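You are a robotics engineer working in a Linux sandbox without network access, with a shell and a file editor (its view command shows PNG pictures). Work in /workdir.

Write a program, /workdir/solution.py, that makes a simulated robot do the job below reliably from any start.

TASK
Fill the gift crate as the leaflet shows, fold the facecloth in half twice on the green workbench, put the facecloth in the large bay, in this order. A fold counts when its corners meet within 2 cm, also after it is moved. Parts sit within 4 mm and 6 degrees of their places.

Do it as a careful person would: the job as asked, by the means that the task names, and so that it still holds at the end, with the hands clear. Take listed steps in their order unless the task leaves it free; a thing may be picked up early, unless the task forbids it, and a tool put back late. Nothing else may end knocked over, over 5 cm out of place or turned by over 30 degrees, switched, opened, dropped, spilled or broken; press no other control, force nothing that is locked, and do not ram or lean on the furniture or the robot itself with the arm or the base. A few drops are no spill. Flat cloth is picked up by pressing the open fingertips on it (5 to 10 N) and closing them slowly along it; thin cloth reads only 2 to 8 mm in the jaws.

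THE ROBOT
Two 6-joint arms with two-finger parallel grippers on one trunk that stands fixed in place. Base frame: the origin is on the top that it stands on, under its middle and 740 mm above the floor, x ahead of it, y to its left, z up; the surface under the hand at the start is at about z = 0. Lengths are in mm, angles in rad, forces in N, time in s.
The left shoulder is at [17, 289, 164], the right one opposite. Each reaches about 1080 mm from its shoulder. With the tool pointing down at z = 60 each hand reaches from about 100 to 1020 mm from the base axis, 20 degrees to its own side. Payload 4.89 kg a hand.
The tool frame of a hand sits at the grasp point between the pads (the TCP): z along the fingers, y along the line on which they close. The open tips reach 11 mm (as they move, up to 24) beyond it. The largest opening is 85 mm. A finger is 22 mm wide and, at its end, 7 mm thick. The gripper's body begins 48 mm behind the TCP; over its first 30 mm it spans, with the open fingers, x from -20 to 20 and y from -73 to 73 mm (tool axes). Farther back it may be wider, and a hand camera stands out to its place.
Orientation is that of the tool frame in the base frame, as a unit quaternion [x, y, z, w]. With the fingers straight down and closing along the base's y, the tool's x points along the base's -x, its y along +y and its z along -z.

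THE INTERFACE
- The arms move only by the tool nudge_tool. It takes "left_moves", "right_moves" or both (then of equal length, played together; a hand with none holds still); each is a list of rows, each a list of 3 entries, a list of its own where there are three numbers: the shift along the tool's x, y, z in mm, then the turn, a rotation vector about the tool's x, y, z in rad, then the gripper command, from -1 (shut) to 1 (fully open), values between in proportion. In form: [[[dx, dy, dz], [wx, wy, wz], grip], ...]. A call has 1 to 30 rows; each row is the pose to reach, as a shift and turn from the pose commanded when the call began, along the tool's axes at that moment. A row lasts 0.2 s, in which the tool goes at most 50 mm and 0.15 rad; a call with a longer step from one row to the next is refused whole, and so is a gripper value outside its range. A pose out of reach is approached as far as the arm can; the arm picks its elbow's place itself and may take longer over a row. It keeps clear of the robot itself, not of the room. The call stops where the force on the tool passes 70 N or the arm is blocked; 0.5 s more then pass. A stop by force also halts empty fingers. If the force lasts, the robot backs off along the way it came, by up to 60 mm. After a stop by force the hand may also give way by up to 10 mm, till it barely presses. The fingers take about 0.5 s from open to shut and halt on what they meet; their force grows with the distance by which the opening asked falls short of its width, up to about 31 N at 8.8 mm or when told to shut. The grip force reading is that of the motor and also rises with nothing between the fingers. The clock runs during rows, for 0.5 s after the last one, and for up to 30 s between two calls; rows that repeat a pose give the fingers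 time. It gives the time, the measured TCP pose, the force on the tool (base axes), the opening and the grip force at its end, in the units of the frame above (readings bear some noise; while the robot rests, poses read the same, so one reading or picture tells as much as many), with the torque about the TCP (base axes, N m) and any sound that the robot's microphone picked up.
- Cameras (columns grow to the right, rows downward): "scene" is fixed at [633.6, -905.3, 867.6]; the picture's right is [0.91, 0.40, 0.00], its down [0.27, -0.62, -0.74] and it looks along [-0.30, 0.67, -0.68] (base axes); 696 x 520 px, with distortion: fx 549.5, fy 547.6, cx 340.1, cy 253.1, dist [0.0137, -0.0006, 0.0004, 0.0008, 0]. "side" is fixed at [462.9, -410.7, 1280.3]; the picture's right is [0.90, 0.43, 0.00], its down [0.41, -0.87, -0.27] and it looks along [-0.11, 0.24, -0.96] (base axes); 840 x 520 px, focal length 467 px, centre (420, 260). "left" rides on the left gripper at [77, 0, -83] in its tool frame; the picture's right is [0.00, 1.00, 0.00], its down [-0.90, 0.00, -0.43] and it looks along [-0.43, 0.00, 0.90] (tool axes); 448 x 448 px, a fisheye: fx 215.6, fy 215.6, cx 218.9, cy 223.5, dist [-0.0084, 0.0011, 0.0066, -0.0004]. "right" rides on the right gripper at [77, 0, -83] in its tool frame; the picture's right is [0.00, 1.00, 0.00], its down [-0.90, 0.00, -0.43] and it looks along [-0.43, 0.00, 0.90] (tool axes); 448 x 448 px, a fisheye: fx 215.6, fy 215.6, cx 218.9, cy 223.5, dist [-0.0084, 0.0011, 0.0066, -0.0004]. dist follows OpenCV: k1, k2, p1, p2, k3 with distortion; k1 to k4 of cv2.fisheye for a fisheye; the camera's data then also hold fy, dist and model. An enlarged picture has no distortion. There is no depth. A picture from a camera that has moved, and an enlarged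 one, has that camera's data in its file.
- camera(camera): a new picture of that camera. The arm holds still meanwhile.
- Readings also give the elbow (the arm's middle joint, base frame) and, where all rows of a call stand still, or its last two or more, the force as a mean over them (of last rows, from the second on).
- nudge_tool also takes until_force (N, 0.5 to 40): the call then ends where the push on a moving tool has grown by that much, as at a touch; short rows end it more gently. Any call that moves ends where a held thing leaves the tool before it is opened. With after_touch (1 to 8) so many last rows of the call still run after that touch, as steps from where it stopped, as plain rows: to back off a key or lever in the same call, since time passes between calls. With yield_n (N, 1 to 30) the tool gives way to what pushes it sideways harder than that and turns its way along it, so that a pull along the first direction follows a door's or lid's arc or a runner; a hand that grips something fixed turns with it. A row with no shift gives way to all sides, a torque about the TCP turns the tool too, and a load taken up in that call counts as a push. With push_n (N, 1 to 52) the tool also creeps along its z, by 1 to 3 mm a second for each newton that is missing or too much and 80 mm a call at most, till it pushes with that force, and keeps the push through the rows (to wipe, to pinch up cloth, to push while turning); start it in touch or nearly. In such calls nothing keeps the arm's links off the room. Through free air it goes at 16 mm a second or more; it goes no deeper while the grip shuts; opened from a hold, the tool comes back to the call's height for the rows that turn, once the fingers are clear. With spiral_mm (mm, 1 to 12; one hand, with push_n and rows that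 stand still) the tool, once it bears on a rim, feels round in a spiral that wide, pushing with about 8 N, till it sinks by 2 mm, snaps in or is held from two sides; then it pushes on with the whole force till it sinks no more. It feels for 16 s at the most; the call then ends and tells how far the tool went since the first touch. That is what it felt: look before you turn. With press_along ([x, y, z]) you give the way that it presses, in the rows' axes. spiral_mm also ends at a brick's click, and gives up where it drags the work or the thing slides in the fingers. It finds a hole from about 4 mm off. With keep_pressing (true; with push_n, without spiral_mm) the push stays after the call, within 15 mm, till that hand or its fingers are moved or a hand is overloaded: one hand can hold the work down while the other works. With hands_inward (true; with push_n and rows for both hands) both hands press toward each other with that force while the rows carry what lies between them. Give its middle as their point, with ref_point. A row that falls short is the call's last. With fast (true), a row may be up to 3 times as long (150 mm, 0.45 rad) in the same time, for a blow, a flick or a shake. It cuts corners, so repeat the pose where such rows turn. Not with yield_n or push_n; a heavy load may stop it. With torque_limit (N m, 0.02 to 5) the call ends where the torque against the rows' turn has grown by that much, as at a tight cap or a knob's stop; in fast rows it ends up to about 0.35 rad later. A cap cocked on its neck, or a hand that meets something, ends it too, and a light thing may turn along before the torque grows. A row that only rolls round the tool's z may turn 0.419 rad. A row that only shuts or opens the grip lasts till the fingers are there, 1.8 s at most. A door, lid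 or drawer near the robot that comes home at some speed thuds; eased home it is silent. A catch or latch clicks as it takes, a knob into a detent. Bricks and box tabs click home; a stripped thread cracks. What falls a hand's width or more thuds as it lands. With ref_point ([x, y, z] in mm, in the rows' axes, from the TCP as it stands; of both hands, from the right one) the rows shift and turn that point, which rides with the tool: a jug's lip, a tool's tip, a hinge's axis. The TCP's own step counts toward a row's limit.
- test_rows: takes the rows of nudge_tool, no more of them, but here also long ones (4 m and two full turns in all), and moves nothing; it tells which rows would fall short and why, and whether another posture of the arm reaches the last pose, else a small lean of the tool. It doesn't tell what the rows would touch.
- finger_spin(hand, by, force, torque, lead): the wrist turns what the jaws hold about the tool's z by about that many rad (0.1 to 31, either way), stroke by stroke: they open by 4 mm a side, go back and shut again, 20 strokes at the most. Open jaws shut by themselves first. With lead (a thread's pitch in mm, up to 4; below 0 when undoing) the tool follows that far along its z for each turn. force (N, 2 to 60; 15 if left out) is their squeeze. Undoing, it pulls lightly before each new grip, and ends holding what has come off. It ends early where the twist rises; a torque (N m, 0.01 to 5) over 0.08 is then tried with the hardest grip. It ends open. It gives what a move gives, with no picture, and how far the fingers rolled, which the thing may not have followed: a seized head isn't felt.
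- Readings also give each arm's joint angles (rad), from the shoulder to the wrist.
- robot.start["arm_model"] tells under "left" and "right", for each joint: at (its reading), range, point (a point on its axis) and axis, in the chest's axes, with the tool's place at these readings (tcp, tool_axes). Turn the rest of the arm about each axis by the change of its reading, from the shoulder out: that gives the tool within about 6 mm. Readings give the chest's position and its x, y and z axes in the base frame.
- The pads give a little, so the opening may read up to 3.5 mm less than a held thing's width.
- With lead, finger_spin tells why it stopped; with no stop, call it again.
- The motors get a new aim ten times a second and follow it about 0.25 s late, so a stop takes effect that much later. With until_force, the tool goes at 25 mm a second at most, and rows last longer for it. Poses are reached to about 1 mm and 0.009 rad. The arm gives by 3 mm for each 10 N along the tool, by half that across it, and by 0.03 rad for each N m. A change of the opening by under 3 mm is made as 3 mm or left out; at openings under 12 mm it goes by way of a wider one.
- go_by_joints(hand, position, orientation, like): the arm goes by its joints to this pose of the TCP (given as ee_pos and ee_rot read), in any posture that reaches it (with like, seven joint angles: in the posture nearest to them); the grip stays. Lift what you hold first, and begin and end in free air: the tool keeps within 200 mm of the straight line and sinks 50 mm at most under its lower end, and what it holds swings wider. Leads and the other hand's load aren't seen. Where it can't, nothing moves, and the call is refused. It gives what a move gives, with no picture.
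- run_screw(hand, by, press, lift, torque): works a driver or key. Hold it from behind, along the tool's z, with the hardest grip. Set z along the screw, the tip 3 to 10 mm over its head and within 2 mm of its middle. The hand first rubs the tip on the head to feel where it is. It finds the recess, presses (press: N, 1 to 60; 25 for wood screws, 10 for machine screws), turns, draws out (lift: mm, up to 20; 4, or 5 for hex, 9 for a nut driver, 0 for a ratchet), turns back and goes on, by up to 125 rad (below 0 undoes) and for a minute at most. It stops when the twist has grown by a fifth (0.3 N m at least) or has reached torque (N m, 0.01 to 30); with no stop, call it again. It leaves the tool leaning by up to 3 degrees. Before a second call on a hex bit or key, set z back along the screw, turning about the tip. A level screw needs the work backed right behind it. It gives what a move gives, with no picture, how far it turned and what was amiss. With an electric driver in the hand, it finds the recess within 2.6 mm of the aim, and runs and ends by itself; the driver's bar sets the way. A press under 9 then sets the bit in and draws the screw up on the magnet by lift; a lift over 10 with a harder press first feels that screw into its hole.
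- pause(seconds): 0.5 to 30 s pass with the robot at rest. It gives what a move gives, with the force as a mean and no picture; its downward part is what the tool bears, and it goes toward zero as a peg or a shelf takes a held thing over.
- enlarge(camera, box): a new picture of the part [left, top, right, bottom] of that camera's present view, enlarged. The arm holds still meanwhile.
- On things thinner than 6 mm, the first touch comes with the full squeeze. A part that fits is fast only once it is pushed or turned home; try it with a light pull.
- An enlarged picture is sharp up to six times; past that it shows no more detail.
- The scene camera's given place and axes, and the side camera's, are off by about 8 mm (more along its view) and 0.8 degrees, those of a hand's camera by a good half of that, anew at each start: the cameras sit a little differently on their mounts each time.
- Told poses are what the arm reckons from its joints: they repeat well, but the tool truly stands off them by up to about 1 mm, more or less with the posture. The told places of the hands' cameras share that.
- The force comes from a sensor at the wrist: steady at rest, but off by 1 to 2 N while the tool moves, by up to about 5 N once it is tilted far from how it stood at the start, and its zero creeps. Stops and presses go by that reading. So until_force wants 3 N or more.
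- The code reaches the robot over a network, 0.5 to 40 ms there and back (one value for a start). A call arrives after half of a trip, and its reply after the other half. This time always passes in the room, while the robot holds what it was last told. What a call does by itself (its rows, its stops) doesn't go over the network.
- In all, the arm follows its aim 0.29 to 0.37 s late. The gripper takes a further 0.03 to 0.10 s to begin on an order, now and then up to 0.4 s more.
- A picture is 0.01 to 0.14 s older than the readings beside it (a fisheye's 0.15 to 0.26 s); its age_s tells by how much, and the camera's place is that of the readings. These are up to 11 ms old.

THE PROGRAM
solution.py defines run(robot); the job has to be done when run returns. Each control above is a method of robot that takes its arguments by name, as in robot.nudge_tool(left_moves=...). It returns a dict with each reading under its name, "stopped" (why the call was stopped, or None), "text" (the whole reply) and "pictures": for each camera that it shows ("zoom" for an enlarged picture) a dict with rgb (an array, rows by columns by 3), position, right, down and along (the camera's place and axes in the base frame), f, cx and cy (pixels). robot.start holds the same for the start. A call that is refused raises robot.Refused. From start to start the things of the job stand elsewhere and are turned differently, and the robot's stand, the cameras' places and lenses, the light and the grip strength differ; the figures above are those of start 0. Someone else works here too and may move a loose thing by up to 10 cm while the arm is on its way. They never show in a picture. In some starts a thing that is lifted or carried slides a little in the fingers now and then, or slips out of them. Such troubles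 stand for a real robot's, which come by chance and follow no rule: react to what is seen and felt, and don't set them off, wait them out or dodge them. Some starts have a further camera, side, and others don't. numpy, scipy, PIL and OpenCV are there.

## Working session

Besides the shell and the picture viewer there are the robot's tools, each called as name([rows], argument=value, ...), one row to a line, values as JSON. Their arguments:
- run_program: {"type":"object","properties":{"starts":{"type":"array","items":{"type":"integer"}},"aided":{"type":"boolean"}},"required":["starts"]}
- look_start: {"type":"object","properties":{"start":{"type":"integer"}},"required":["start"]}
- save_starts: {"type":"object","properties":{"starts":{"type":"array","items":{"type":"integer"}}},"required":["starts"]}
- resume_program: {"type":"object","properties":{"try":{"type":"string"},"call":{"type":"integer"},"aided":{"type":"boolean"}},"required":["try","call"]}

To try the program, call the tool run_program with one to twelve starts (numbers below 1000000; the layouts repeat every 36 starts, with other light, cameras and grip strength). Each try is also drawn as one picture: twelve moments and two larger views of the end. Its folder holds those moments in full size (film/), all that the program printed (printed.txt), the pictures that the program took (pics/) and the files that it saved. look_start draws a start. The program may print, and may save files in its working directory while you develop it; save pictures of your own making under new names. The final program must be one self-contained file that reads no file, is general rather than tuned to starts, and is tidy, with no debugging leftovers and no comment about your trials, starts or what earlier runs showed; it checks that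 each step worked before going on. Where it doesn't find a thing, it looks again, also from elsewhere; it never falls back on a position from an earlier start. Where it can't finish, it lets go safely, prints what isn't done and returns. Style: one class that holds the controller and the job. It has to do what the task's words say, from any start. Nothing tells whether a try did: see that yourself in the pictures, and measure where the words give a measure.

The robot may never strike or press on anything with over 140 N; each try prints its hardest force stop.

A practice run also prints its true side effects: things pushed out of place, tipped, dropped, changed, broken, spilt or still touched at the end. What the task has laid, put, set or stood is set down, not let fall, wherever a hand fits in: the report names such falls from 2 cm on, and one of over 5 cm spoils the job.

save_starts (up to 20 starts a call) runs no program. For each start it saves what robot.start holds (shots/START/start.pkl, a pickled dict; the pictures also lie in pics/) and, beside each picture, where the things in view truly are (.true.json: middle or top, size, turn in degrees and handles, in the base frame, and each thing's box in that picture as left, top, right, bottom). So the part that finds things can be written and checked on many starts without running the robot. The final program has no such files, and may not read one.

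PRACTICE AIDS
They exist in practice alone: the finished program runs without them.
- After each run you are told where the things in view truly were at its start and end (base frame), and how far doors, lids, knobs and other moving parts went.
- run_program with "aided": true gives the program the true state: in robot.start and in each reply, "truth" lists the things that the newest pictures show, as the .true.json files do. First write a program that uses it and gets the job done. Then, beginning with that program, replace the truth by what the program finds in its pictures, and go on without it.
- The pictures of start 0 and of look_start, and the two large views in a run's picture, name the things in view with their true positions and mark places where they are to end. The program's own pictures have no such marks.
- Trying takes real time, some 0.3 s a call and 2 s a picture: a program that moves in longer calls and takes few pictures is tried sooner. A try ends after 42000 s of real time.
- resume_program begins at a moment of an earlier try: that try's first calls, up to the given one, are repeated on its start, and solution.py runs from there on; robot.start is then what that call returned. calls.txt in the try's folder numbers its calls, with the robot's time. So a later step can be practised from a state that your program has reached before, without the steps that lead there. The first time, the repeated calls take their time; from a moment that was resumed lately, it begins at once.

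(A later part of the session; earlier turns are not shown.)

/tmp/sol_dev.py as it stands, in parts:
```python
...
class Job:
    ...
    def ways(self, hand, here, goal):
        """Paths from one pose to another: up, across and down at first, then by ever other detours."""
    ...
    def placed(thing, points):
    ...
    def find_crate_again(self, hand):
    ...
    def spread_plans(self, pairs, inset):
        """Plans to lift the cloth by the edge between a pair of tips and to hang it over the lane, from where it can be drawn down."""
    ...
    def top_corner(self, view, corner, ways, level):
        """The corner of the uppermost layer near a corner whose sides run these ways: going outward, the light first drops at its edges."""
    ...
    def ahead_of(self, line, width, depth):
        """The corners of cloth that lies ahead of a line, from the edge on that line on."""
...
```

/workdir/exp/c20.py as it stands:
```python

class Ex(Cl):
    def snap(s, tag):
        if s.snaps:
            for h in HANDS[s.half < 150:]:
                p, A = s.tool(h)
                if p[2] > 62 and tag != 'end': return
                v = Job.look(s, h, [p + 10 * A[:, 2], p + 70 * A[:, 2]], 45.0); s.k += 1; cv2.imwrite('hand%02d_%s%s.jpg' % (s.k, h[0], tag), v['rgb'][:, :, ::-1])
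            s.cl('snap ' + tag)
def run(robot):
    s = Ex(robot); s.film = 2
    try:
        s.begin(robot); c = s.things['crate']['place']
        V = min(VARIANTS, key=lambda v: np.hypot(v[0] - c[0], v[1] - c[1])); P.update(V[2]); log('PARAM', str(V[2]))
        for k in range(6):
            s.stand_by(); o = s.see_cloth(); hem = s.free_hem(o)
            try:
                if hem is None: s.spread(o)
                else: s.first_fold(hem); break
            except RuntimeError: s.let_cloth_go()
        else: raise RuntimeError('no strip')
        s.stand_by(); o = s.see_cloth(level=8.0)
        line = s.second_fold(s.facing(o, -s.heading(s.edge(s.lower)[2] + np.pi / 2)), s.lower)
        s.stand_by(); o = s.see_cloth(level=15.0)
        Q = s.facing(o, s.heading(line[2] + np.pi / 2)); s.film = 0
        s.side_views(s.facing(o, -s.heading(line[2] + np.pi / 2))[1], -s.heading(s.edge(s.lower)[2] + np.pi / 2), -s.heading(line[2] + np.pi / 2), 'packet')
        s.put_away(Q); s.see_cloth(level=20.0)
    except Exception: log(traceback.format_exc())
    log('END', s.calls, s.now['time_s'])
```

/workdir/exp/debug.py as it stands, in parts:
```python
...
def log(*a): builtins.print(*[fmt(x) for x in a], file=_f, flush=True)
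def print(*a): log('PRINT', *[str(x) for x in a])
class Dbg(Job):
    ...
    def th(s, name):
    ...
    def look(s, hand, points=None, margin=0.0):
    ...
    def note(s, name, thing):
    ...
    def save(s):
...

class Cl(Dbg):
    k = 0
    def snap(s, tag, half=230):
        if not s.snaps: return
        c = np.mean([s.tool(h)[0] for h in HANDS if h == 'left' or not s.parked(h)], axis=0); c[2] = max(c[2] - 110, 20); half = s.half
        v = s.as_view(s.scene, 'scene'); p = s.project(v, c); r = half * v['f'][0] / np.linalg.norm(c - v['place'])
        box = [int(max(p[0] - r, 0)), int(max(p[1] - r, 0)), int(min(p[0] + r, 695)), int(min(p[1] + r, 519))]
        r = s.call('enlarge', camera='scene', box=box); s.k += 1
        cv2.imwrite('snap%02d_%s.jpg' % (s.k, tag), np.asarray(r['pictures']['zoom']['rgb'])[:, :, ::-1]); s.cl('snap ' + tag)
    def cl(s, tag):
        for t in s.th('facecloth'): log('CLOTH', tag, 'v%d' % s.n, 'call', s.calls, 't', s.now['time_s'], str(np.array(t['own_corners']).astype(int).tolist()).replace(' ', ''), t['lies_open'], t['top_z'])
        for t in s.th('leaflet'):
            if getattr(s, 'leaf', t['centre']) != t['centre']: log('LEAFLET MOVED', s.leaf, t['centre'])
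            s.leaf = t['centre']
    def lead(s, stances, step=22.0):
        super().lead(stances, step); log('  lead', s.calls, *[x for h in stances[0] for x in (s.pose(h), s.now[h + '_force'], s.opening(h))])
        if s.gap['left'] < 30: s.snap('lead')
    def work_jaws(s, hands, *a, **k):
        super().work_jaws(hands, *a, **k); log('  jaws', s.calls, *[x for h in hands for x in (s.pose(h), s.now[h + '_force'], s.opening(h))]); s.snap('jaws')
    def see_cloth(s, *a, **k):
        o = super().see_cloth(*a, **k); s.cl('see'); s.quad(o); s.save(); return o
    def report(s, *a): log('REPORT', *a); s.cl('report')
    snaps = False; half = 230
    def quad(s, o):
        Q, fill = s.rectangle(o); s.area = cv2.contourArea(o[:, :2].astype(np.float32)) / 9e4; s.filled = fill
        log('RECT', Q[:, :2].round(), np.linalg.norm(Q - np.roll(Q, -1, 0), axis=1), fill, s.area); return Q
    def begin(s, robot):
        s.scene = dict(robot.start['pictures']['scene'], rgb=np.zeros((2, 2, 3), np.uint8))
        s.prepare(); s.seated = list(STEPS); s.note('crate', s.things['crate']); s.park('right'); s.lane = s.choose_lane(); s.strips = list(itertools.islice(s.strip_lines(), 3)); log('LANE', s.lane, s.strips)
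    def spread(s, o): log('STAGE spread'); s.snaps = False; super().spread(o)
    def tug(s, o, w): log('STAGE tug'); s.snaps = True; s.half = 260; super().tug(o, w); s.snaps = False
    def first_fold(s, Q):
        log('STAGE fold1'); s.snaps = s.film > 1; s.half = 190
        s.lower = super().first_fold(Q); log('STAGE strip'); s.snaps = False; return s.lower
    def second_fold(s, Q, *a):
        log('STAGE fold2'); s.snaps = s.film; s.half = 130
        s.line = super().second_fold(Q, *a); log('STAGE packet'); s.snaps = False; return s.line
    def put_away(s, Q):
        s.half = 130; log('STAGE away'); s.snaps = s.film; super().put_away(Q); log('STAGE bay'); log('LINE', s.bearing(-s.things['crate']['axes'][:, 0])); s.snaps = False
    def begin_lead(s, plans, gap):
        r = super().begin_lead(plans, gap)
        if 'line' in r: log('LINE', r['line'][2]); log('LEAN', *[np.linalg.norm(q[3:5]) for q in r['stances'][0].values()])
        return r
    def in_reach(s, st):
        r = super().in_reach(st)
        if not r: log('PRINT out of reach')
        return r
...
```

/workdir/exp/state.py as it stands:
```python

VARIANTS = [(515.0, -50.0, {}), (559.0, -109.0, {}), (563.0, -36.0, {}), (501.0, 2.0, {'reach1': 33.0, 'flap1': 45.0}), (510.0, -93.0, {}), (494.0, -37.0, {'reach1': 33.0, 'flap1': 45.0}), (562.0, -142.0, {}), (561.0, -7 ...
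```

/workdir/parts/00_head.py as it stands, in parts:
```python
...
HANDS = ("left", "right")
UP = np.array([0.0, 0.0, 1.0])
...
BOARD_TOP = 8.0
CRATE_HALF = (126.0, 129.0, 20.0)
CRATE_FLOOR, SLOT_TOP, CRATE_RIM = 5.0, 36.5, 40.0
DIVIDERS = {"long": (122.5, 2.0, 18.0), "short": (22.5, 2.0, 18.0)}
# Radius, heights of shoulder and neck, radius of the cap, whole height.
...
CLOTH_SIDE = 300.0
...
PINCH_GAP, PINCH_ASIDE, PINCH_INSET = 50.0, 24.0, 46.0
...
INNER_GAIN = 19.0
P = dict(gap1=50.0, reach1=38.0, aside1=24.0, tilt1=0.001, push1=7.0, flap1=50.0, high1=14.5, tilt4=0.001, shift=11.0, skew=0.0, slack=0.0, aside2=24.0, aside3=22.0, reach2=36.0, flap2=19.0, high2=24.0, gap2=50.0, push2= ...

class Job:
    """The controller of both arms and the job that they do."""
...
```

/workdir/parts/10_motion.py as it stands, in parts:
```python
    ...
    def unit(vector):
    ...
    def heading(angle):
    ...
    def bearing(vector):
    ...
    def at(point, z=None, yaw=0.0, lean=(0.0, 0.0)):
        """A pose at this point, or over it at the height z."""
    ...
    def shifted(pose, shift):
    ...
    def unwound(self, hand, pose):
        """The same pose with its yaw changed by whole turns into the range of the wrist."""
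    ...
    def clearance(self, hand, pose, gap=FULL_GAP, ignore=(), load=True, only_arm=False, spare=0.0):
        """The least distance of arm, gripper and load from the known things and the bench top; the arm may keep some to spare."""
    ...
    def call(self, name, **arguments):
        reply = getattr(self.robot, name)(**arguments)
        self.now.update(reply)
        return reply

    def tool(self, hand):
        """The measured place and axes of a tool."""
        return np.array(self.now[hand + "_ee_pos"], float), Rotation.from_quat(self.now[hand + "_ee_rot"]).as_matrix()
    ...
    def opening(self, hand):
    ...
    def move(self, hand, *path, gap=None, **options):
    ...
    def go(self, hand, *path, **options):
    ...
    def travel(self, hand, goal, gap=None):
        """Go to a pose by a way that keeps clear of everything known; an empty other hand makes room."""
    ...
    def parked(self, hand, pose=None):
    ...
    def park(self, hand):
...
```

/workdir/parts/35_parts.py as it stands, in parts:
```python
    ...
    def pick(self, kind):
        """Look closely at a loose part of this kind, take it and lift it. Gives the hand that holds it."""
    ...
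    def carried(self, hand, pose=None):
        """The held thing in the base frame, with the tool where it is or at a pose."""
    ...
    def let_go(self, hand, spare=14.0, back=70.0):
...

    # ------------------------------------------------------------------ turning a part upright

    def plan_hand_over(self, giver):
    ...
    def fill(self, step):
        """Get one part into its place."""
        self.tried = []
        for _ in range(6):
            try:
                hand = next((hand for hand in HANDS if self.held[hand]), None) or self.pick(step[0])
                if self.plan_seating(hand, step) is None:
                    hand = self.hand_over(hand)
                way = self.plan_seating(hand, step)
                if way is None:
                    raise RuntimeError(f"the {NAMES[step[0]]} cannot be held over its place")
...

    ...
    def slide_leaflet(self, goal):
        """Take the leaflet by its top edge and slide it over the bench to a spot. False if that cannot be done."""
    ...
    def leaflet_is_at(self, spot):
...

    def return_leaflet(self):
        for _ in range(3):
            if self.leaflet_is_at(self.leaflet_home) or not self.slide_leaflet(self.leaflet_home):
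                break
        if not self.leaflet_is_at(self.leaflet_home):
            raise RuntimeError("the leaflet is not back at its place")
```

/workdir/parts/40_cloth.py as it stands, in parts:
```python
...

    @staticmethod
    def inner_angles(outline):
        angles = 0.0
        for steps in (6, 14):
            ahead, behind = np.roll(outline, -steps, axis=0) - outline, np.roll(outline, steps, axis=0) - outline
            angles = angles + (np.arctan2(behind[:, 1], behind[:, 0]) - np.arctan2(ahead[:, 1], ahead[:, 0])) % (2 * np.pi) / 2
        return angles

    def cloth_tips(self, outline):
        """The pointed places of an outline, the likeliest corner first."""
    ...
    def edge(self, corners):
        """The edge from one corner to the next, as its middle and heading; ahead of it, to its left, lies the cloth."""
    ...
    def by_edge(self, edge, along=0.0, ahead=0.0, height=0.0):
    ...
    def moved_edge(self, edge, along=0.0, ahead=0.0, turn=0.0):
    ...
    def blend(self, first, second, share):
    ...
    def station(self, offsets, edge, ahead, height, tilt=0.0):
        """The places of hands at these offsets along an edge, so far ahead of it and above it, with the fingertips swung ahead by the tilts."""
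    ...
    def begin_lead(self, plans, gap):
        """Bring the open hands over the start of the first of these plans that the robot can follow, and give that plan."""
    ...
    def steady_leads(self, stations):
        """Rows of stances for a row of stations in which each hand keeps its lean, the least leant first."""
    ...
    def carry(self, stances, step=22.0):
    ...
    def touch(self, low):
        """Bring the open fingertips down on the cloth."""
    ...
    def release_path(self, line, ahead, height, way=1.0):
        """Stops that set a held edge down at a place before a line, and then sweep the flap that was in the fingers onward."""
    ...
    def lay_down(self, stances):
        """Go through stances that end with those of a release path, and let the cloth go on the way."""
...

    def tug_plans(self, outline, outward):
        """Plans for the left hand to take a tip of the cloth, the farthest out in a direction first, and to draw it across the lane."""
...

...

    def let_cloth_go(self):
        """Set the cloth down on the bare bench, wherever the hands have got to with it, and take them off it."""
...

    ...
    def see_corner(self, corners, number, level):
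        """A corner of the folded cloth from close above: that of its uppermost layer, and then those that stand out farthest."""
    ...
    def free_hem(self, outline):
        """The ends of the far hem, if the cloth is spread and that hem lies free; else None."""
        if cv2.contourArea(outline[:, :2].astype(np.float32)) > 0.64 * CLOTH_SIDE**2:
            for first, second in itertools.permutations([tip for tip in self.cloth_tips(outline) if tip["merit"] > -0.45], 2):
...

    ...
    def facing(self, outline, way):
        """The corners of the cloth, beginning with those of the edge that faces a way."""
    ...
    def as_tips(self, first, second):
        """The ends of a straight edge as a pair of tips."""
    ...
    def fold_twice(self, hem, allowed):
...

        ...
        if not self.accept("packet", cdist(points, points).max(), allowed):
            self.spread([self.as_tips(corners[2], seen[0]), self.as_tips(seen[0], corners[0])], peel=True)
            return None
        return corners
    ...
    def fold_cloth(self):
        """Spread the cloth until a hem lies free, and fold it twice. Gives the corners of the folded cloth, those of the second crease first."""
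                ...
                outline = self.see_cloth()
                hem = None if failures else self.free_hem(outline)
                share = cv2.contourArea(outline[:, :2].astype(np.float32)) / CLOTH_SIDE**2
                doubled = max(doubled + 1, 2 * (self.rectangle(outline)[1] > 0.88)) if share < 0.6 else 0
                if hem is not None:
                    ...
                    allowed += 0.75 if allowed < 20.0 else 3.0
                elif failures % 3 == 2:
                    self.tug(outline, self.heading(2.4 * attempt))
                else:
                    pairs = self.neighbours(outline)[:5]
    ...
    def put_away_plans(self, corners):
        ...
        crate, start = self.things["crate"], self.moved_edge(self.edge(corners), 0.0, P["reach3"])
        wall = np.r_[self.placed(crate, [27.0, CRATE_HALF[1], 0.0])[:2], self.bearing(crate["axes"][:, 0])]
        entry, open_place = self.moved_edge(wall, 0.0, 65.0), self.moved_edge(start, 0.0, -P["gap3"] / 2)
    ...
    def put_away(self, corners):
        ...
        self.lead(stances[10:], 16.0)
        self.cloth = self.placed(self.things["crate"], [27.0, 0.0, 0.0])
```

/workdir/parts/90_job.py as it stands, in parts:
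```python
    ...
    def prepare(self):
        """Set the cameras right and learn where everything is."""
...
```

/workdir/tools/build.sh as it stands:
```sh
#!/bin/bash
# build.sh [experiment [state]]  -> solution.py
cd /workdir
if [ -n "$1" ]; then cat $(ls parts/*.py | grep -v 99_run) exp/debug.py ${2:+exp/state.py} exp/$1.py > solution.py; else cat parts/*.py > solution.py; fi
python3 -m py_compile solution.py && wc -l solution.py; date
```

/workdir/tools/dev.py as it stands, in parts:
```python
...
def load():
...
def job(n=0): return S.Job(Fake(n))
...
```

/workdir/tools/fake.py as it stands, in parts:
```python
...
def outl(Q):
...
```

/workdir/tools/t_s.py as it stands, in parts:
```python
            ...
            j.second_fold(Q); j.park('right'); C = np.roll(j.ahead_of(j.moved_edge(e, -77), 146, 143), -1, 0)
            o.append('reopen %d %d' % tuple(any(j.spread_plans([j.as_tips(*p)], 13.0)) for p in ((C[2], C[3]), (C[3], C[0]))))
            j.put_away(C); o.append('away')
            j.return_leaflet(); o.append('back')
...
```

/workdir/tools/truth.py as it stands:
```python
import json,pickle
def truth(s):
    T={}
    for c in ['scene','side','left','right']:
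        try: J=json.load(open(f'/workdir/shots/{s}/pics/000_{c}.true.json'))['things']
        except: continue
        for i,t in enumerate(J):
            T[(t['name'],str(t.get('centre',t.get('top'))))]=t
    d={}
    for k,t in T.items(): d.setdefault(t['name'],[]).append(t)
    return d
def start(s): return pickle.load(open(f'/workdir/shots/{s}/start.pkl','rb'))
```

```bash
cd /workdir; python3 - <<'E'
p='parts/10_motion.py'; s=open(p).read()
s=s.replace('''        reply = getattr(self.robot, name)(**arguments)
        self.now.update(reply)
''','''        try:
            reply = getattr(self.robot, name)(**arguments)
        except self.robot.Refused as refusal:
            raise RuntimeError(f"the robot refused a call: {refusal}") from refusal
        self.now.update(reply)
''')
open(p,'w').write(s)

p='parts/35_parts.py'; s=open(p).read()
s=s.replace('''    # ------------------------------------------------------------------ turning a part upright
''','''    def set_down(self, hand):
        """Put the held part down, as it is held, on the nearest free place beside the crate."""
        pose, crate = self.pose(hand), self.things["crate"]["place"]
        height = pose[2] - self.corners(self.carried(hand))[:, 2].min() + BOARD_TOP
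        places = [crate + [x, y, 0.0] for x in np.arange(-90.0, 91.0, 30.0) for y in np.arange(-340.0, -219.0, 30.0)]
        lows = [self.unwound(hand, self.at(place, height, pose[5] + turn, pose[3:5])) for place in places for turn in (0.0, 0.8, -0.8, 1.6)]
        low = max(lows, key=lambda low: min(self.clearance(hand, low, self.opening(hand) + 14.0), 25.0) - np.abs((low - pose) * [1, 1, 0, 0, 0, 150]).sum() / 100.0)
        self.travel(hand, self.shifted(low, UP * 100.0))
        self.go(hand, self.shifted(low, UP * 20.0), step=20.0)
        self.move(hand, self.shifted(low, -UP * (BOARD_TOP + 6.0)), step=3.0, until_force=4.0)
        thing = self.carried(hand)
        self.let_go(hand)
        self.note(f"{thing['kind']} {self.now['time_s']}", thing)

    # ------------------------------------------------------------------ turning a part upright
''')
s=s.replace('''        for _ in range(6):
            try:
                hand = next((hand for hand in HANDS if self.held[hand]), None) or self.pick(step[0])
''','''        for attempt in range(9):
            try:
                for hand in [hand for hand in HANDS if self.held[hand] and attempt % 3 == 2]:
                    self.set_down(hand)
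                hand = next((hand for hand in HANDS if self.held[hand]), None) or self.pick(step[0])
''')
open(p,'w').write(s)

p='parts/40_cloth.py'; s=open(p).read()
i=s.index('    def tug_plans'); k=s.index('    def let_cloth_go')
s=s[:i]+'''    def into_lane(self, outline, outward):
        """Ways that draw a tip of the cloth across the lane, for the tip that is farthest out in a direction first."""
        for tip, beyond in itertools.product(sorted(self.cloth_tips(outline), key=lambda tip: -tip["point"] @ outward), (140.0, 70.0)):
            inward = self.unit(tip["sides"][1] + tip["sides"][-1])
            start = np.r_[tip["point"][:2], self.bearing(inward) - np.pi / 2]
            yield start, np.r_[(self.by_edge(self.lane, 0.0, CLOTH_SIDE / 2) + beyond * inward)[:2], start[2]]

    def tug_plans(self, ways, tilt):
        for start, end in ways:
            path = [(start, 12.0, 0.0), (start, 12.0, 90.0), (start, 60.0, 85.0), (self.blend(start, end, 0.6), 0.0, 120.0), *self.release_path(end, 0.0, 25.0)]
            for stances in itertools.islice(self.steady_leads([self.station({"left": 0.0}, *stop, tilt) for stop in path]), 1):
                yield {"stances": stances, "inward": self.heading(start[2] + np.pi / 2)}

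    def tug(self, ways, tilt=0.001):
        """The left hand peels the cloth up at an edge and draws that over the rest to another line; more tilt takes more layers."""
        plan = self.begin_lead(self.tug_plans(ways, tilt), PINCH_GAP)
        self.touch(plan["stances"][0])
        self.work_jaws(["left"], 0.0, plan["inward"], push_n=6.0)
        self.carry(plan["stances"][2:4], 18.0)
        self.lay_down(plan["stances"][4:])
        self.cloth = self.by_edge(self.lane, 0.0, CLOTH_SIDE / 2)

'''+s[k:]
s=s.replace('''            self.spread([self.as_tips(corners[2], seen[0]), self.as_tips(seen[0], corners[0])], peel=True)
''','''            tail = self.edge([corners[2], seen[0]])
            self.tug([(self.moved_edge(tail, aside), self.moved_edge(tail, aside, CLOTH_SIDE - 20.0)) for aside in (0.0, -25.0, 25.0)], 0.12)
            self.spread([self.as_tips(*self.facing(self.see_cloth(level=8.0), -ahead)[:2])], peel=True)
''')
s=s.replace('''                    self.tug(outline, self.heading(2.4 * attempt))
''','''                    self.tug(self.into_lane(outline, self.heading(2.4 * attempt)))
''')
s=s.replace('''                hem = None if failures else self.free_hem(outline)
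''','''                hem = None if failures else self.free_hem(outline)
                on_crate = self.crate_depth(outline, CRATE_HALF[:2]).max() > 10.0
''')
s=s.replace("elif failures % 3 == 2:","elif failures % 3 == 2 or on_crate:")
s+='''
    def crate_depth(self, points, half, middle=0.0):
        """How far points lie inside a rectangle in the crate."""
        crate = self.things["crate"]
        return (half - np.abs(((points - crate["place"]) @ crate["axes"])[:, :2] - [middle, 0.0])).min(axis=1)

    def place_cloth(self, corners, allowed):
        """Put the folded cloth into the large bay. True if it is then seen there with its corners no farther apart than allowed."""
        for _ in range(3):
            try:
                self.find_crate_again("left")
                self.put_away(corners)
            except RuntimeError as trouble:
                print("Trying again:", trouble)
                self.let_cloth_go()
            outline = self.see_cloth(level=16.0)
            if self.rectangle(outline)[1] < 0.82 or not 0.19 < self.share(outline) < 0.32:
                return False
            if self.crate_depth(outline, LARGE_BAY[1:], LARGE_BAY[0]).min() > -5.0:
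                seen = self.see_corner(self.facing(outline, -self.things["crate"]["axes"][:, 1]), 3, CRATE_FLOOR + 15.0)
                self.report("bay", seen, cdist(seen, seen).max())
                return self.accept("bay", cdist(seen, seen).max(), allowed)
            if self.crate_depth(outline, CRATE_HALF[:2]).max() > 0.0:
                return False
            corners = self.facing(outline, corners[0] - corners[3])
        return False
'''
s=s.replace('''    @staticmethod
    def rectangle(outline):''','''    @staticmethod
    def share(outline):
        """How much of the spread cloth's area an outline covers."""
        return cv2.contourArea(outline[:, :2].astype(np.float32)) / CLOTH_SIDE**2

    @staticmethod
    def rectangle(outline):''')
s=s.replace("if cv2.contourArea(outline[:, :2].astype(np.float32)) > 0.64 * CLOTH_SIDE**2:","if self.share(outline) > 0.64:")
s=s.replace('''                share = cv2.contourArea(outline[:, :2].astype(np.float32)) / CLOTH_SIDE**2
''','')
s=s.replace("if share < 0.6 else 0","if self.share(outline) < 0.6 else 0")
s=s.replace("self.placed(crate, [27.0, CRATE_HALF[1], 0.0])","self.placed(crate, [LARGE_BAY[0], CRATE_HALF[1], 0.0])")
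s=s.replace('self.placed(self.things["crate"], [27.0, 0.0, 0.0])','self.placed(self.things["crate"], [LARGE_BAY[0], 0.0, 0.0]) * [1.0, 1.0, 0.0]')
open(p,'w').write(s)

p='parts/00_head.py'; s=open(p).read()
s=s.replace('''DIVIDERS = {''','''# The middle of the large bay along the crate's x, and its half size.
LARGE_BAY = (27.0, 93.0, 123.0)
DIVIDERS = {''')
s=s.replace("reach1=38.0","reach1=33.0").replace("flap1=50.0","flap1=45.0")
open(p,'w').write(s)

p='parts/90_job.py'; s=open(p).read()
s+='''
    def stow_cloth(self):
        """Fold the cloth and put it into the large bay; if it does not lie neatly there, it is folded anew."""
        self.make_room_to_fold()
        for allowed in (23.0, 25.0, 40.0, 40.0):
            corners = self.fold_cloth()
            try:
                if self.place_cloth(corners, allowed):
                    return
            except RuntimeError as trouble:
                print("Trying again:", trouble)
        raise RuntimeError("the facecloth does not lie folded in the large bay")

    def empty_hands(self):
        for hand in HANDS:
            if self.held[hand]:
                self.set_down(hand)
        if self.lane is not None:
            self.let_cloth_go()

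    def park_both(self):
        for hand in HANDS:
            self.park(hand)

    def run(self):
        """Do the steps in their order as far as they can be done, tidy up and say what is left."""
        steps = [("fill the crate", self.fill_crate), ("fold the facecloth and put it in the large bay", self.stow_cloth)]
        try:
            self.prepare()
            while steps:
                steps[0][1]()
                steps.pop(0)
        except RuntimeError as trouble:
            print("Stopped:", trouble)
        for tidy in (self.empty_hands, self.return_leaflet, self.park_both):
            try:
                tidy()
            except RuntimeError as trouble:
                print("While tidying up:", trouble)
        print("Not done: " + "; ".join(name for name, _ in steps) if steps else "The job is done.")
'''
open(p,'w').write(s)
open('parts/99_run.py','w').write('''

def run(robot):
    Job(robot).run()
''')
p='parts/35_parts.py'; s=open(p).read()
s=s.replace('''    def return_leaflet(self):
        for _ in range(3):
            if self.leaflet_is_at(self.leaflet_home) or not self.slide_leaflet(self.leaflet_home):
                break
        if not self.leaflet_is_at(self.leaflet_home):
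            raise RuntimeError("the leaflet is not back at its place")
''','''    def return_leaflet(self):
        for attempt in range(4):
            if self.leaflet_home is None or self.leaflet_is_at(self.leaflet_home):
                return
            if attempt == 3 or not self.slide_leaflet(self.leaflet_home):
                raise RuntimeError("the leaflet is not back at its place")
''')
open(p,'w').write(s)

p='exp/debug.py'; s=open(p).read()
s=s[:s.index('class Cl(Dbg):')]+'''class Cl(Dbg):
    k = 0; snaps = False; until = 1e9; folds = 0; packets = 0
    def snap(s, tag):
        if s.snaps:
            for h in HANDS:
                p, A = s.tool(h)
                if p[2] > 130 or s.parked(h): continue
                v = Job.look(s, h, [p + 10 * A[:, 2], p + 70 * A[:, 2]], 45.0); s.k += 1; cv2.imwrite('hand%02d_%s%s.jpg' % (s.k, h[0], tag), v['rgb'][:, :, ::-1])
            s.cl('snap ' + tag)
    def own(s):
        return next((t['own_corners'] for t in s.th('facecloth') if 'own_corners' in t), None)
    def cl(s, tag):
        for t in s.th('facecloth'): log('CLOTH', tag, 'v%d' % s.n, 'call', s.calls, 't', s.now['time_s'], str(np.array(t['own_corners']).astype(int).tolist()).replace(' ', ''), t['lies_open'], t['top_z'])
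        for t in s.th('leaflet'):
            if np.linalg.norm(np.subtract(getattr(s, 'leaf', t['centre']), t['centre'])) > 2: log('LEAFLET MOVED', s.leaf, t['centre'])
            s.leaf = t['centre']
    def lead(s, stances, step=22.0):
        super().lead(stances, step); log('  lead', s.calls, *[x for h in stances[0] for x in (s.pose(h), s.now[h + '_force'], s.opening(h))])
        if s.gap['left'] < 30: s.snap('lead')
    def work_jaws(s, hands, *a, **k):
        super().work_jaws(hands, *a, **k); log('  jaws', s.calls, *[x for h in hands for x in (s.pose(h), s.now[h + '_force'], s.opening(h))])
    def see_cloth(s, *a, **k):
        if s.now['time_s'] > s.until: raise TimeoutError('time')
        o = super().see_cloth(*a, **k); s.cl('see'); Q, fill = s.rectangle(o); log('RECT', Q[:, :2].round(), np.linalg.norm(Q - np.roll(Q, -1, 0), axis=1), fill, s.share(o)); s.save(); return o
    def report(s, kind, *a):
        import json
        log('REPORT', json.dumps(dict(kind=kind, v=s.n, call=s.calls, t=s.now['time_s'], own=s.own(), data=a, P={k: P[k] for k in s.shown}, yaw=s.bearing(s.things['crate']['axes'][:, 0])), default=lambda x: np.round(x, 1).tolist()))
    shown = ()
    def make_room_to_fold(s): super().make_room_to_fold(); log('LANE', s.lane, s.strips); s.leaf = None; del s.leaf
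    def spread(s, pairs, peel): log('STAGE', 'peel' if peel else 'spread', s.calls); super().spread(pairs, peel)
    def tug(s, ways, tilt=0.001): log('STAGE', 'reopen' if tilt > .1 else 'tug', s.calls); super().tug(ways, tilt)
    def first_fold(s, Q): log('STAGE fold1', s.calls); s.folds += 1; return super().first_fold(Q)
    def second_fold(s, Q): log('STAGE fold2', s.calls); s.packets += 1; return super().second_fold(Q)
    def put_away(s, Q): log('STAGE away', s.calls); super().put_away(Q)
    def in_reach(s, st):
        r = super().in_reach(st)
        if not r: log('PRINT out of reach')
        return r
'''
open(p,'w').write(s)
open('exp/f1.py','w').write('''
class Ex(Cl):
    shown = ('shift', 'skew', 'slack', 'reach1')
    def fill_crate(s):
        try: super().fill_crate(); log('CRATE done', s.now['time_s'])
        except Exception:
            log('CRATE failed', traceback.format_exc()); s.empty_hands()
        s.until = s.now['time_s'] + 800
    def first_fold(s, Q):
        V = [dict(skew=0., slack=16.), dict(skew=18., slack=0.), dict(skew=18., slack=14.), dict(skew=10., slack=7.)]
        P.update(V[(s.key + s.folds) % 4]); return super().first_fold(Q)
    def accept(s, stage, apart, allowed):
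        late = s.now['time_s'] > s.until - 330
        if stage == 'strip': return (s.folds > 1 and apart < 23) or late
        if stage == 'packet': return s.packets > 1 or s.key % 2 or late
        return True
def run(robot):
    s = Ex(robot); s.key = int(abs(robot.start['left_ee_pos'][0]) * 10) % 4
    try: s.run()
    except Exception: log(traceback.format_exc())
    log('END', s.calls, s.now['time_s'])
''')
E
tools/build.sh; grep -n "def aligned_views" -A21 parts/35_parts.py; cat tools/t_top.py | head -50
```

```text
2240 solution.py
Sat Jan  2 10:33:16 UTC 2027
238:    def aligned_views(self, hand, points):
239-        """Close views of both hands on these points, the other hand's made to agree with this one's on the crate."""
240-        lookers = (hand, self.other(hand))
241-        wide = [self.look(looker, self.rim(), 15.0) for looker in lookers]
242-        crates = [self.fit(self.things["crate"], [view], 10.0, SLACK_COARSE) for view in wide]
243-        if min(crate["support"] for crate in crates) < 0.5:
244-            crates[1] = self.find_crate(wide[1:])
245-            crates[0] = self.fit(crates[1], wide[:1], 10.0, SLACK_COARSE)
246-            if min(crate["support"] for crate in crates) < 0.4:
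247-                self.go(hand, self.shifted(self.pose(hand), UP * 100.0))
248-                self.park(hand)
249-                self.find_crate_again(self.other(hand))
250-                raise RuntimeError("the crate is no longer where it was seen")
251-        self.note("crate", crates[0])
252-        views = [self.look(looker, points, 12.0 + np.ptp(points, axis=0).max() / 14) for looker in lookers]
253-        swing = crates[0]["axes"] @ crates[1]["axes"].T
254-        shift = crates[0]["place"] - swing @ crates[1]["place"]
255-        views[1].update(place=shift + swing @ views[1]["place"], axes=swing @ views[1]["axes"],
256-                        tool=(shift + swing @ views[1]["tool"][0], swing @ views[1]["tool"][1]))
257-        return views
258-
259-    def fit_carried(self, hand, views):
from dev import *
import re
from scipy import ndimage
def top_corner(self, view, corner, ways, level, show=None):
    span = np.arange(-40.0, 90.0, 0.5)
    points = corner + UP * level + span[:, None, None] * ways[0] + span[None, :, None] * ways[1]
    self.shade(view, "pink")
    light = np.log(self.sample(view["smooth"][..., 0].copy(), self.project(view, points), np.nan) + 8.0)
    drops = [np.nan_to_num(ndimage.gaussian_filter(image, (1.5, 2.0), order=(1, 0))) * 10 for image in (light, light.T)]
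    found = np.zeros(2)
    for first, last in ((26.0, 50.0), (8.0, 34.0), (4.0, 24.0)):
        lines = []
        for number, drop in enumerate(drops):
            run = np.arange(first, last, 1.0)
            slopes = np.linspace(-0.3, 0.3, 21)
            offsets = np.arange(-35.0, 45.0, 0.5)
            rows = (offsets[:, None, None] + slopes[None, :, None] * (run - run.mean()) - span[0]) * 2
            values = self.sample(drop.astype(np.float32), np.stack(np.broadcast_arrays((found[1 - number] + run - span[0]) * 2, rows), axis=-1))
            strength = np.percentile(values, 35, axis=2)
            best = strength.max(axis=1)
            peaks = np.flatnonzero((best == ndimage.maximum_filter1d(best, 9)) & (best > THR))
            if show is not None and first == 4.0: show.append([(offsets[p], round(float(best[p]), 2)) for p in np.flatnonzero((best == ndimage.maximum_filter1d(best, 9)) & (best > 0.02))])
            if not len(peaks): return None, drops
            slope = slopes[strength[peaks[-1]].argmax()]
            lines.append((offsets[peaks[-1]] - slope * (found[1 - number] + run.mean()), slope))
        (a, s), (b, t) = lines
        found = np.linalg.solve([[1.0, -s], [-t, 1.0]], [a, b]) if first < 30 else np.array([a + s * 38, b + t * 38])
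    return corner + found @ ways, drops
THR = 0.17; ims = []
UP = np.array([0, 0, 1.0])
for s in (0, 3, 9, 11, 12, 17, 19, 22, 26, 29, 33):
    run = '/workdir/runs/052_start%d' % s; L = open(run + '/log.txt').read(); j = job(s)
    n = int(re.search(r'REPORT hem.*\nCLOTH report v(\d+)', L).group(1))
    for i in (n - 1, n):
        v = pickle.load(open(run + '/v%03d.pkl' % i, 'rb')); j.mount = v['mount']; j.gain = v['gain']
        T = v['truth']['things'] if isinstance(v['truth'], dict) else v['truth']; K = np.array([t for t in T if 'facecloth' in t['name']][0]['own_corners'], float)
        B, Tt, O = (K[2], K[1], K[3]) if i < n else (K[3], K[0], K[2])
        al = j.unit((O - B) * [1, 1, 0]); ac = np.cross(UP, al) * (1 if i < n else -1); ways = np.array([al, ac]); show = []
        c, drops = top_corner(j, v, B * [1, 1, 0], ways, 14.0, show)
        print(s, i, 'true', ((Tt - B) @ ways.T).round(), 'err', None if c is None else ((c - Tt) @ ways.T).round(1), show)
        im = np.clip(np.maximum(drops[0], drops[1].T) * 1200, 0, 255).astype(np.uint8); im = cv2.cvtColor(im, cv2.COLOR_GRAY2BGR)
        if c is not None: cv2.circle(im, tuple((((c - B) @ ways.T + 40) * 2)[::-1].astype(int).tolist()), 3, (0, 0, 255), -1)
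        ims.append(im)
montage(ims, 6, '/workdir/view/a.png', 0.9)
```

```bash
cd /workdir/tools; cat > t_top2.py <<'E'
from dev import *
import re
UP = np.array([0, 0, 1.0])
for s in (0, 3, 9, 11, 12, 17, 19, 22, 26, 29, 33):
    run = '/workdir/runs/052_start%d' % s; L = open(run + '/log.txt').read(); j = job(s); o=[s]
    n = int(re.search(r'REPORT hem.*\nCLOTH report v(\d+)', L).group(1))
    for i in (n - 1, n):
        v = pickle.load(open(run + '/v%03d.pkl' % i, 'rb')); j.mount = v['mount']; j.gain = v['gain']
        T = v['truth']['things'] if isinstance(v['truth'], dict) else v['truth']; K = np.array([t for t in T if 'facecloth' in t['name']][0]['own_corners'], float)
        B, Tt, O = (K[2], K[1], K[3]) if i < n else (K[3], K[0], K[2])
        al = j.unit((O - B) * [1, 1, 0]); ac = np.cross(UP, al) * (1 if i < n else -1); ways = np.array([al, ac])
        c = j.top_corner(v, B * [1, 1, 0], ways, 15.0)
        o += ['true', ((Tt - B) @ ways.T).round(), 'err', None if c is None else ((c - Tt) @ ways.T).round(0)]
    print(*o)
E
python3 t_top2.py; python3 - <<'E'
p='t_s.py'; s=open(p).read()
s=s.replace("""            o.append('reopen %d %d' % tuple(any(j.spread_plans([j.as_tips(*p)], 13.0)) for p in ((C[2], C[3]), (C[3], C[0]))))
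""","""            tail = j.edge(C[2:]); o.append('reopen %s' % [int(any(j.tug_plans([(j.moved_edge(tail, a), j.moved_edge(tail, a, 280.))], .12))) for a in (0, -25, 25)])
            cr = j.things['crate']; bay = outl(j.ahead_of(np.r_[j.placed(cr, [27, -75, 0])[:2], j.bearing(cr['axes'][:, 0])], 146, 146)); o.append('out of bay %s' % any(j.tug_plans(j.into_lane(bay, j.heading(1.)), .001)))
""")
open(p,'w').write(s)
E
(python3 t_s.py 0 17 24 > /tmp/a.txt 2>&1 &  python3 t_s.py 9 4 > /tmp/b.txt 2>&1; wait); cut -c1-300 /tmp/a.txt /tmp/b.txt
```

```text
0 true [-14.  -1.] err [ 2. -0.] true [ 18. -13.] err [ 0. -2.]
3 true [-17.  50.] err [  6. -21.] true [13. 51.] err [-15. -50.]
9 true [-5. 31.] err [2. 2.] true [14.  7.] err [1. 1.]
11 true [-11.  18.] err [2. 1.] true [15. -4.] err [0. 1.]
12 true [-10.  11.] err [3. 1.] true [ 9. -1.] err [-0. -1.]
17 true [-9. 62.] err [ -1. -31.] true [10. 72.] err [-10. -73.]
19 true [-13.  10.] err [2. 0.] true [17. -7.] err [-5. -1.]
22 true [-16.  13.] err [ 1. -3.] true [ 24. -18.] err [-0. -1.]
26 true [-8. 15.] err [1. 2.] true [10. -2.] err [-0. -0.]
29 true [-12.  15.] err [  1. -16.] true [21. -7.] err [-1. -2.]
33 true [-11.   8.] err [3. 2.] true [ 22. -10.] err [-3.  2.]
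 0 [0. 0.] lane [400.  175.   -0.4] [[400.0, 230.0, -0.6], [420.0, 255.0, -0.8], [380.0, 240.0, -0.8], [400.0, 240.0, -0.8]] f1 [400.  230.   -0.6] unfold 1 reopen [1, 1, 1] out of bay False away back 45s
17 [0. 0.] lane [420.   98.   -0.4] [[460.0, 63.0, -0.2], [460.0, 78.0, -0.2], [420.0, 108.0, -0.4], [480.0, 63.0, -0.2]] f1 [460.   63.   -0.2] unfold 1 reopen [1, 1, 1] out of bay False away back 58s
24 [0. 0.] lane [480. 165.   0.] [[440.0, 210.0, -0.2], [420.0, 245.0, -0.4], [460.0, 245.0, -0.4], [440.0, 240.0, -0.4]] f1 [440.  210.   -0.2] unfold 1 reopen [1, 1, 1] out of bay False away back 54s
 9 [0. 0.] lane [420. 197.   0.] [[420.0, 287.0, -0.6], [420.0, 272.0, -0.6], [440.0, 307.0, -0.8], [420.0, 247.0, -0.4]] f1 [420.  287.   -0.6] unfold 1 reopen [1, 1, 1] out of bay False away back 61s
 4 slid by right [   3. -110.] lane [440. 223.   0.] [[440.0, 313.0, -0.4], [440.0, 338.0, -0.6], [440.0, 323.0, -0.6]] f1 [440.  313.   -0.4] unfold 1 reopen [1, 1, 1] out of bay False away slid by right back 107s
```

```bash
cd /workdir; python3 - <<'E'
p='parts/40_cloth.py'; s=open(p).read()
i=s.index('    def into_lane'); k=s.index('    def tug(self')
s=s[:i]+'''    def into_lane(self, outline, outward):
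        """Ways that draw a tip of the cloth across the lane, for the tip that is farthest out in a direction first; the last takes an edge."""
        middle = self.by_edge(self.lane, 0.0, CLOTH_SIDE / 2)
        starts = [np.r_[tip["point"][:2], self.bearing(tip["sides"][1] + tip["sides"][-1]) - np.pi / 2]
                  for tip in sorted(self.cloth_tips(outline), key=lambda tip: -tip["point"] @ outward)]
        for start, beyond in itertools.product(starts + [self.edge(self.facing(outline, outline.mean(axis=0) - middle))], (140.0, 70.0, 0.0)):
            yield start, self.moved_edge(np.r_[middle[:2], start[2]], 0.0, beyond)

    def tug_plans(self, ways, tilt):
        for start, end in ways:
            rise = 1.0 if self.crate_depth(self.by_edge(start)[None], CRATE_HALF[:2]) > 0.0 else 0.0
            path = [(start, 12.0, 13.0 * rise), (start, 12.0, 90.0 + 30.0 * rise), (start, 60.0, 85.0 + 60.0 * rise),
                    (self.blend(start, end, 0.6), 0.0, 120.0 + 60.0 * rise), *self.release_path(end, 0.0, 25.0)]
            for stances in itertools.islice(self.steady_leads([self.station({"left": 0.0}, *stop, tilt) for stop in path]), 1):
                yield {"stances": stances, "inward": self.heading(start[2] + np.pi / 2)}

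'''+s[k:]
s=s.replace("self.tug(self.into_lane(outline, self.heading(2.4 * attempt)))","self.tug(self.into_lane(outline, self.heading(2.4 * attempt * (not on_crate) - np.pi / 2)))")
open(p,'w').write(s)
E
tools/build.sh; cd tools; (python3 t_s.py 0 > /tmp/a.txt 2>&1 &  python3 t_s.py 9 > /tmp/b.txt 2>&1; wait); cut -c100-300 /tmp/a.txt /tmp/b.txt; cd ..; tools/build.sh f1
```

```text
2243 solution.py
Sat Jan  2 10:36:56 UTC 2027
8], [400.0, 240.0, -0.8]] f1 [400.  230.   -0.6] unfold 1 reopen [1, 1, 1] out of bay True away back 43s
 [420.0, 247.0, -0.4]] f1 [420.  287.   -0.6] unfold 1 reopen [1, 1, 1] out of bay True away back 59s
2371 solution.py
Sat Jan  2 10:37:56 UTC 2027
```

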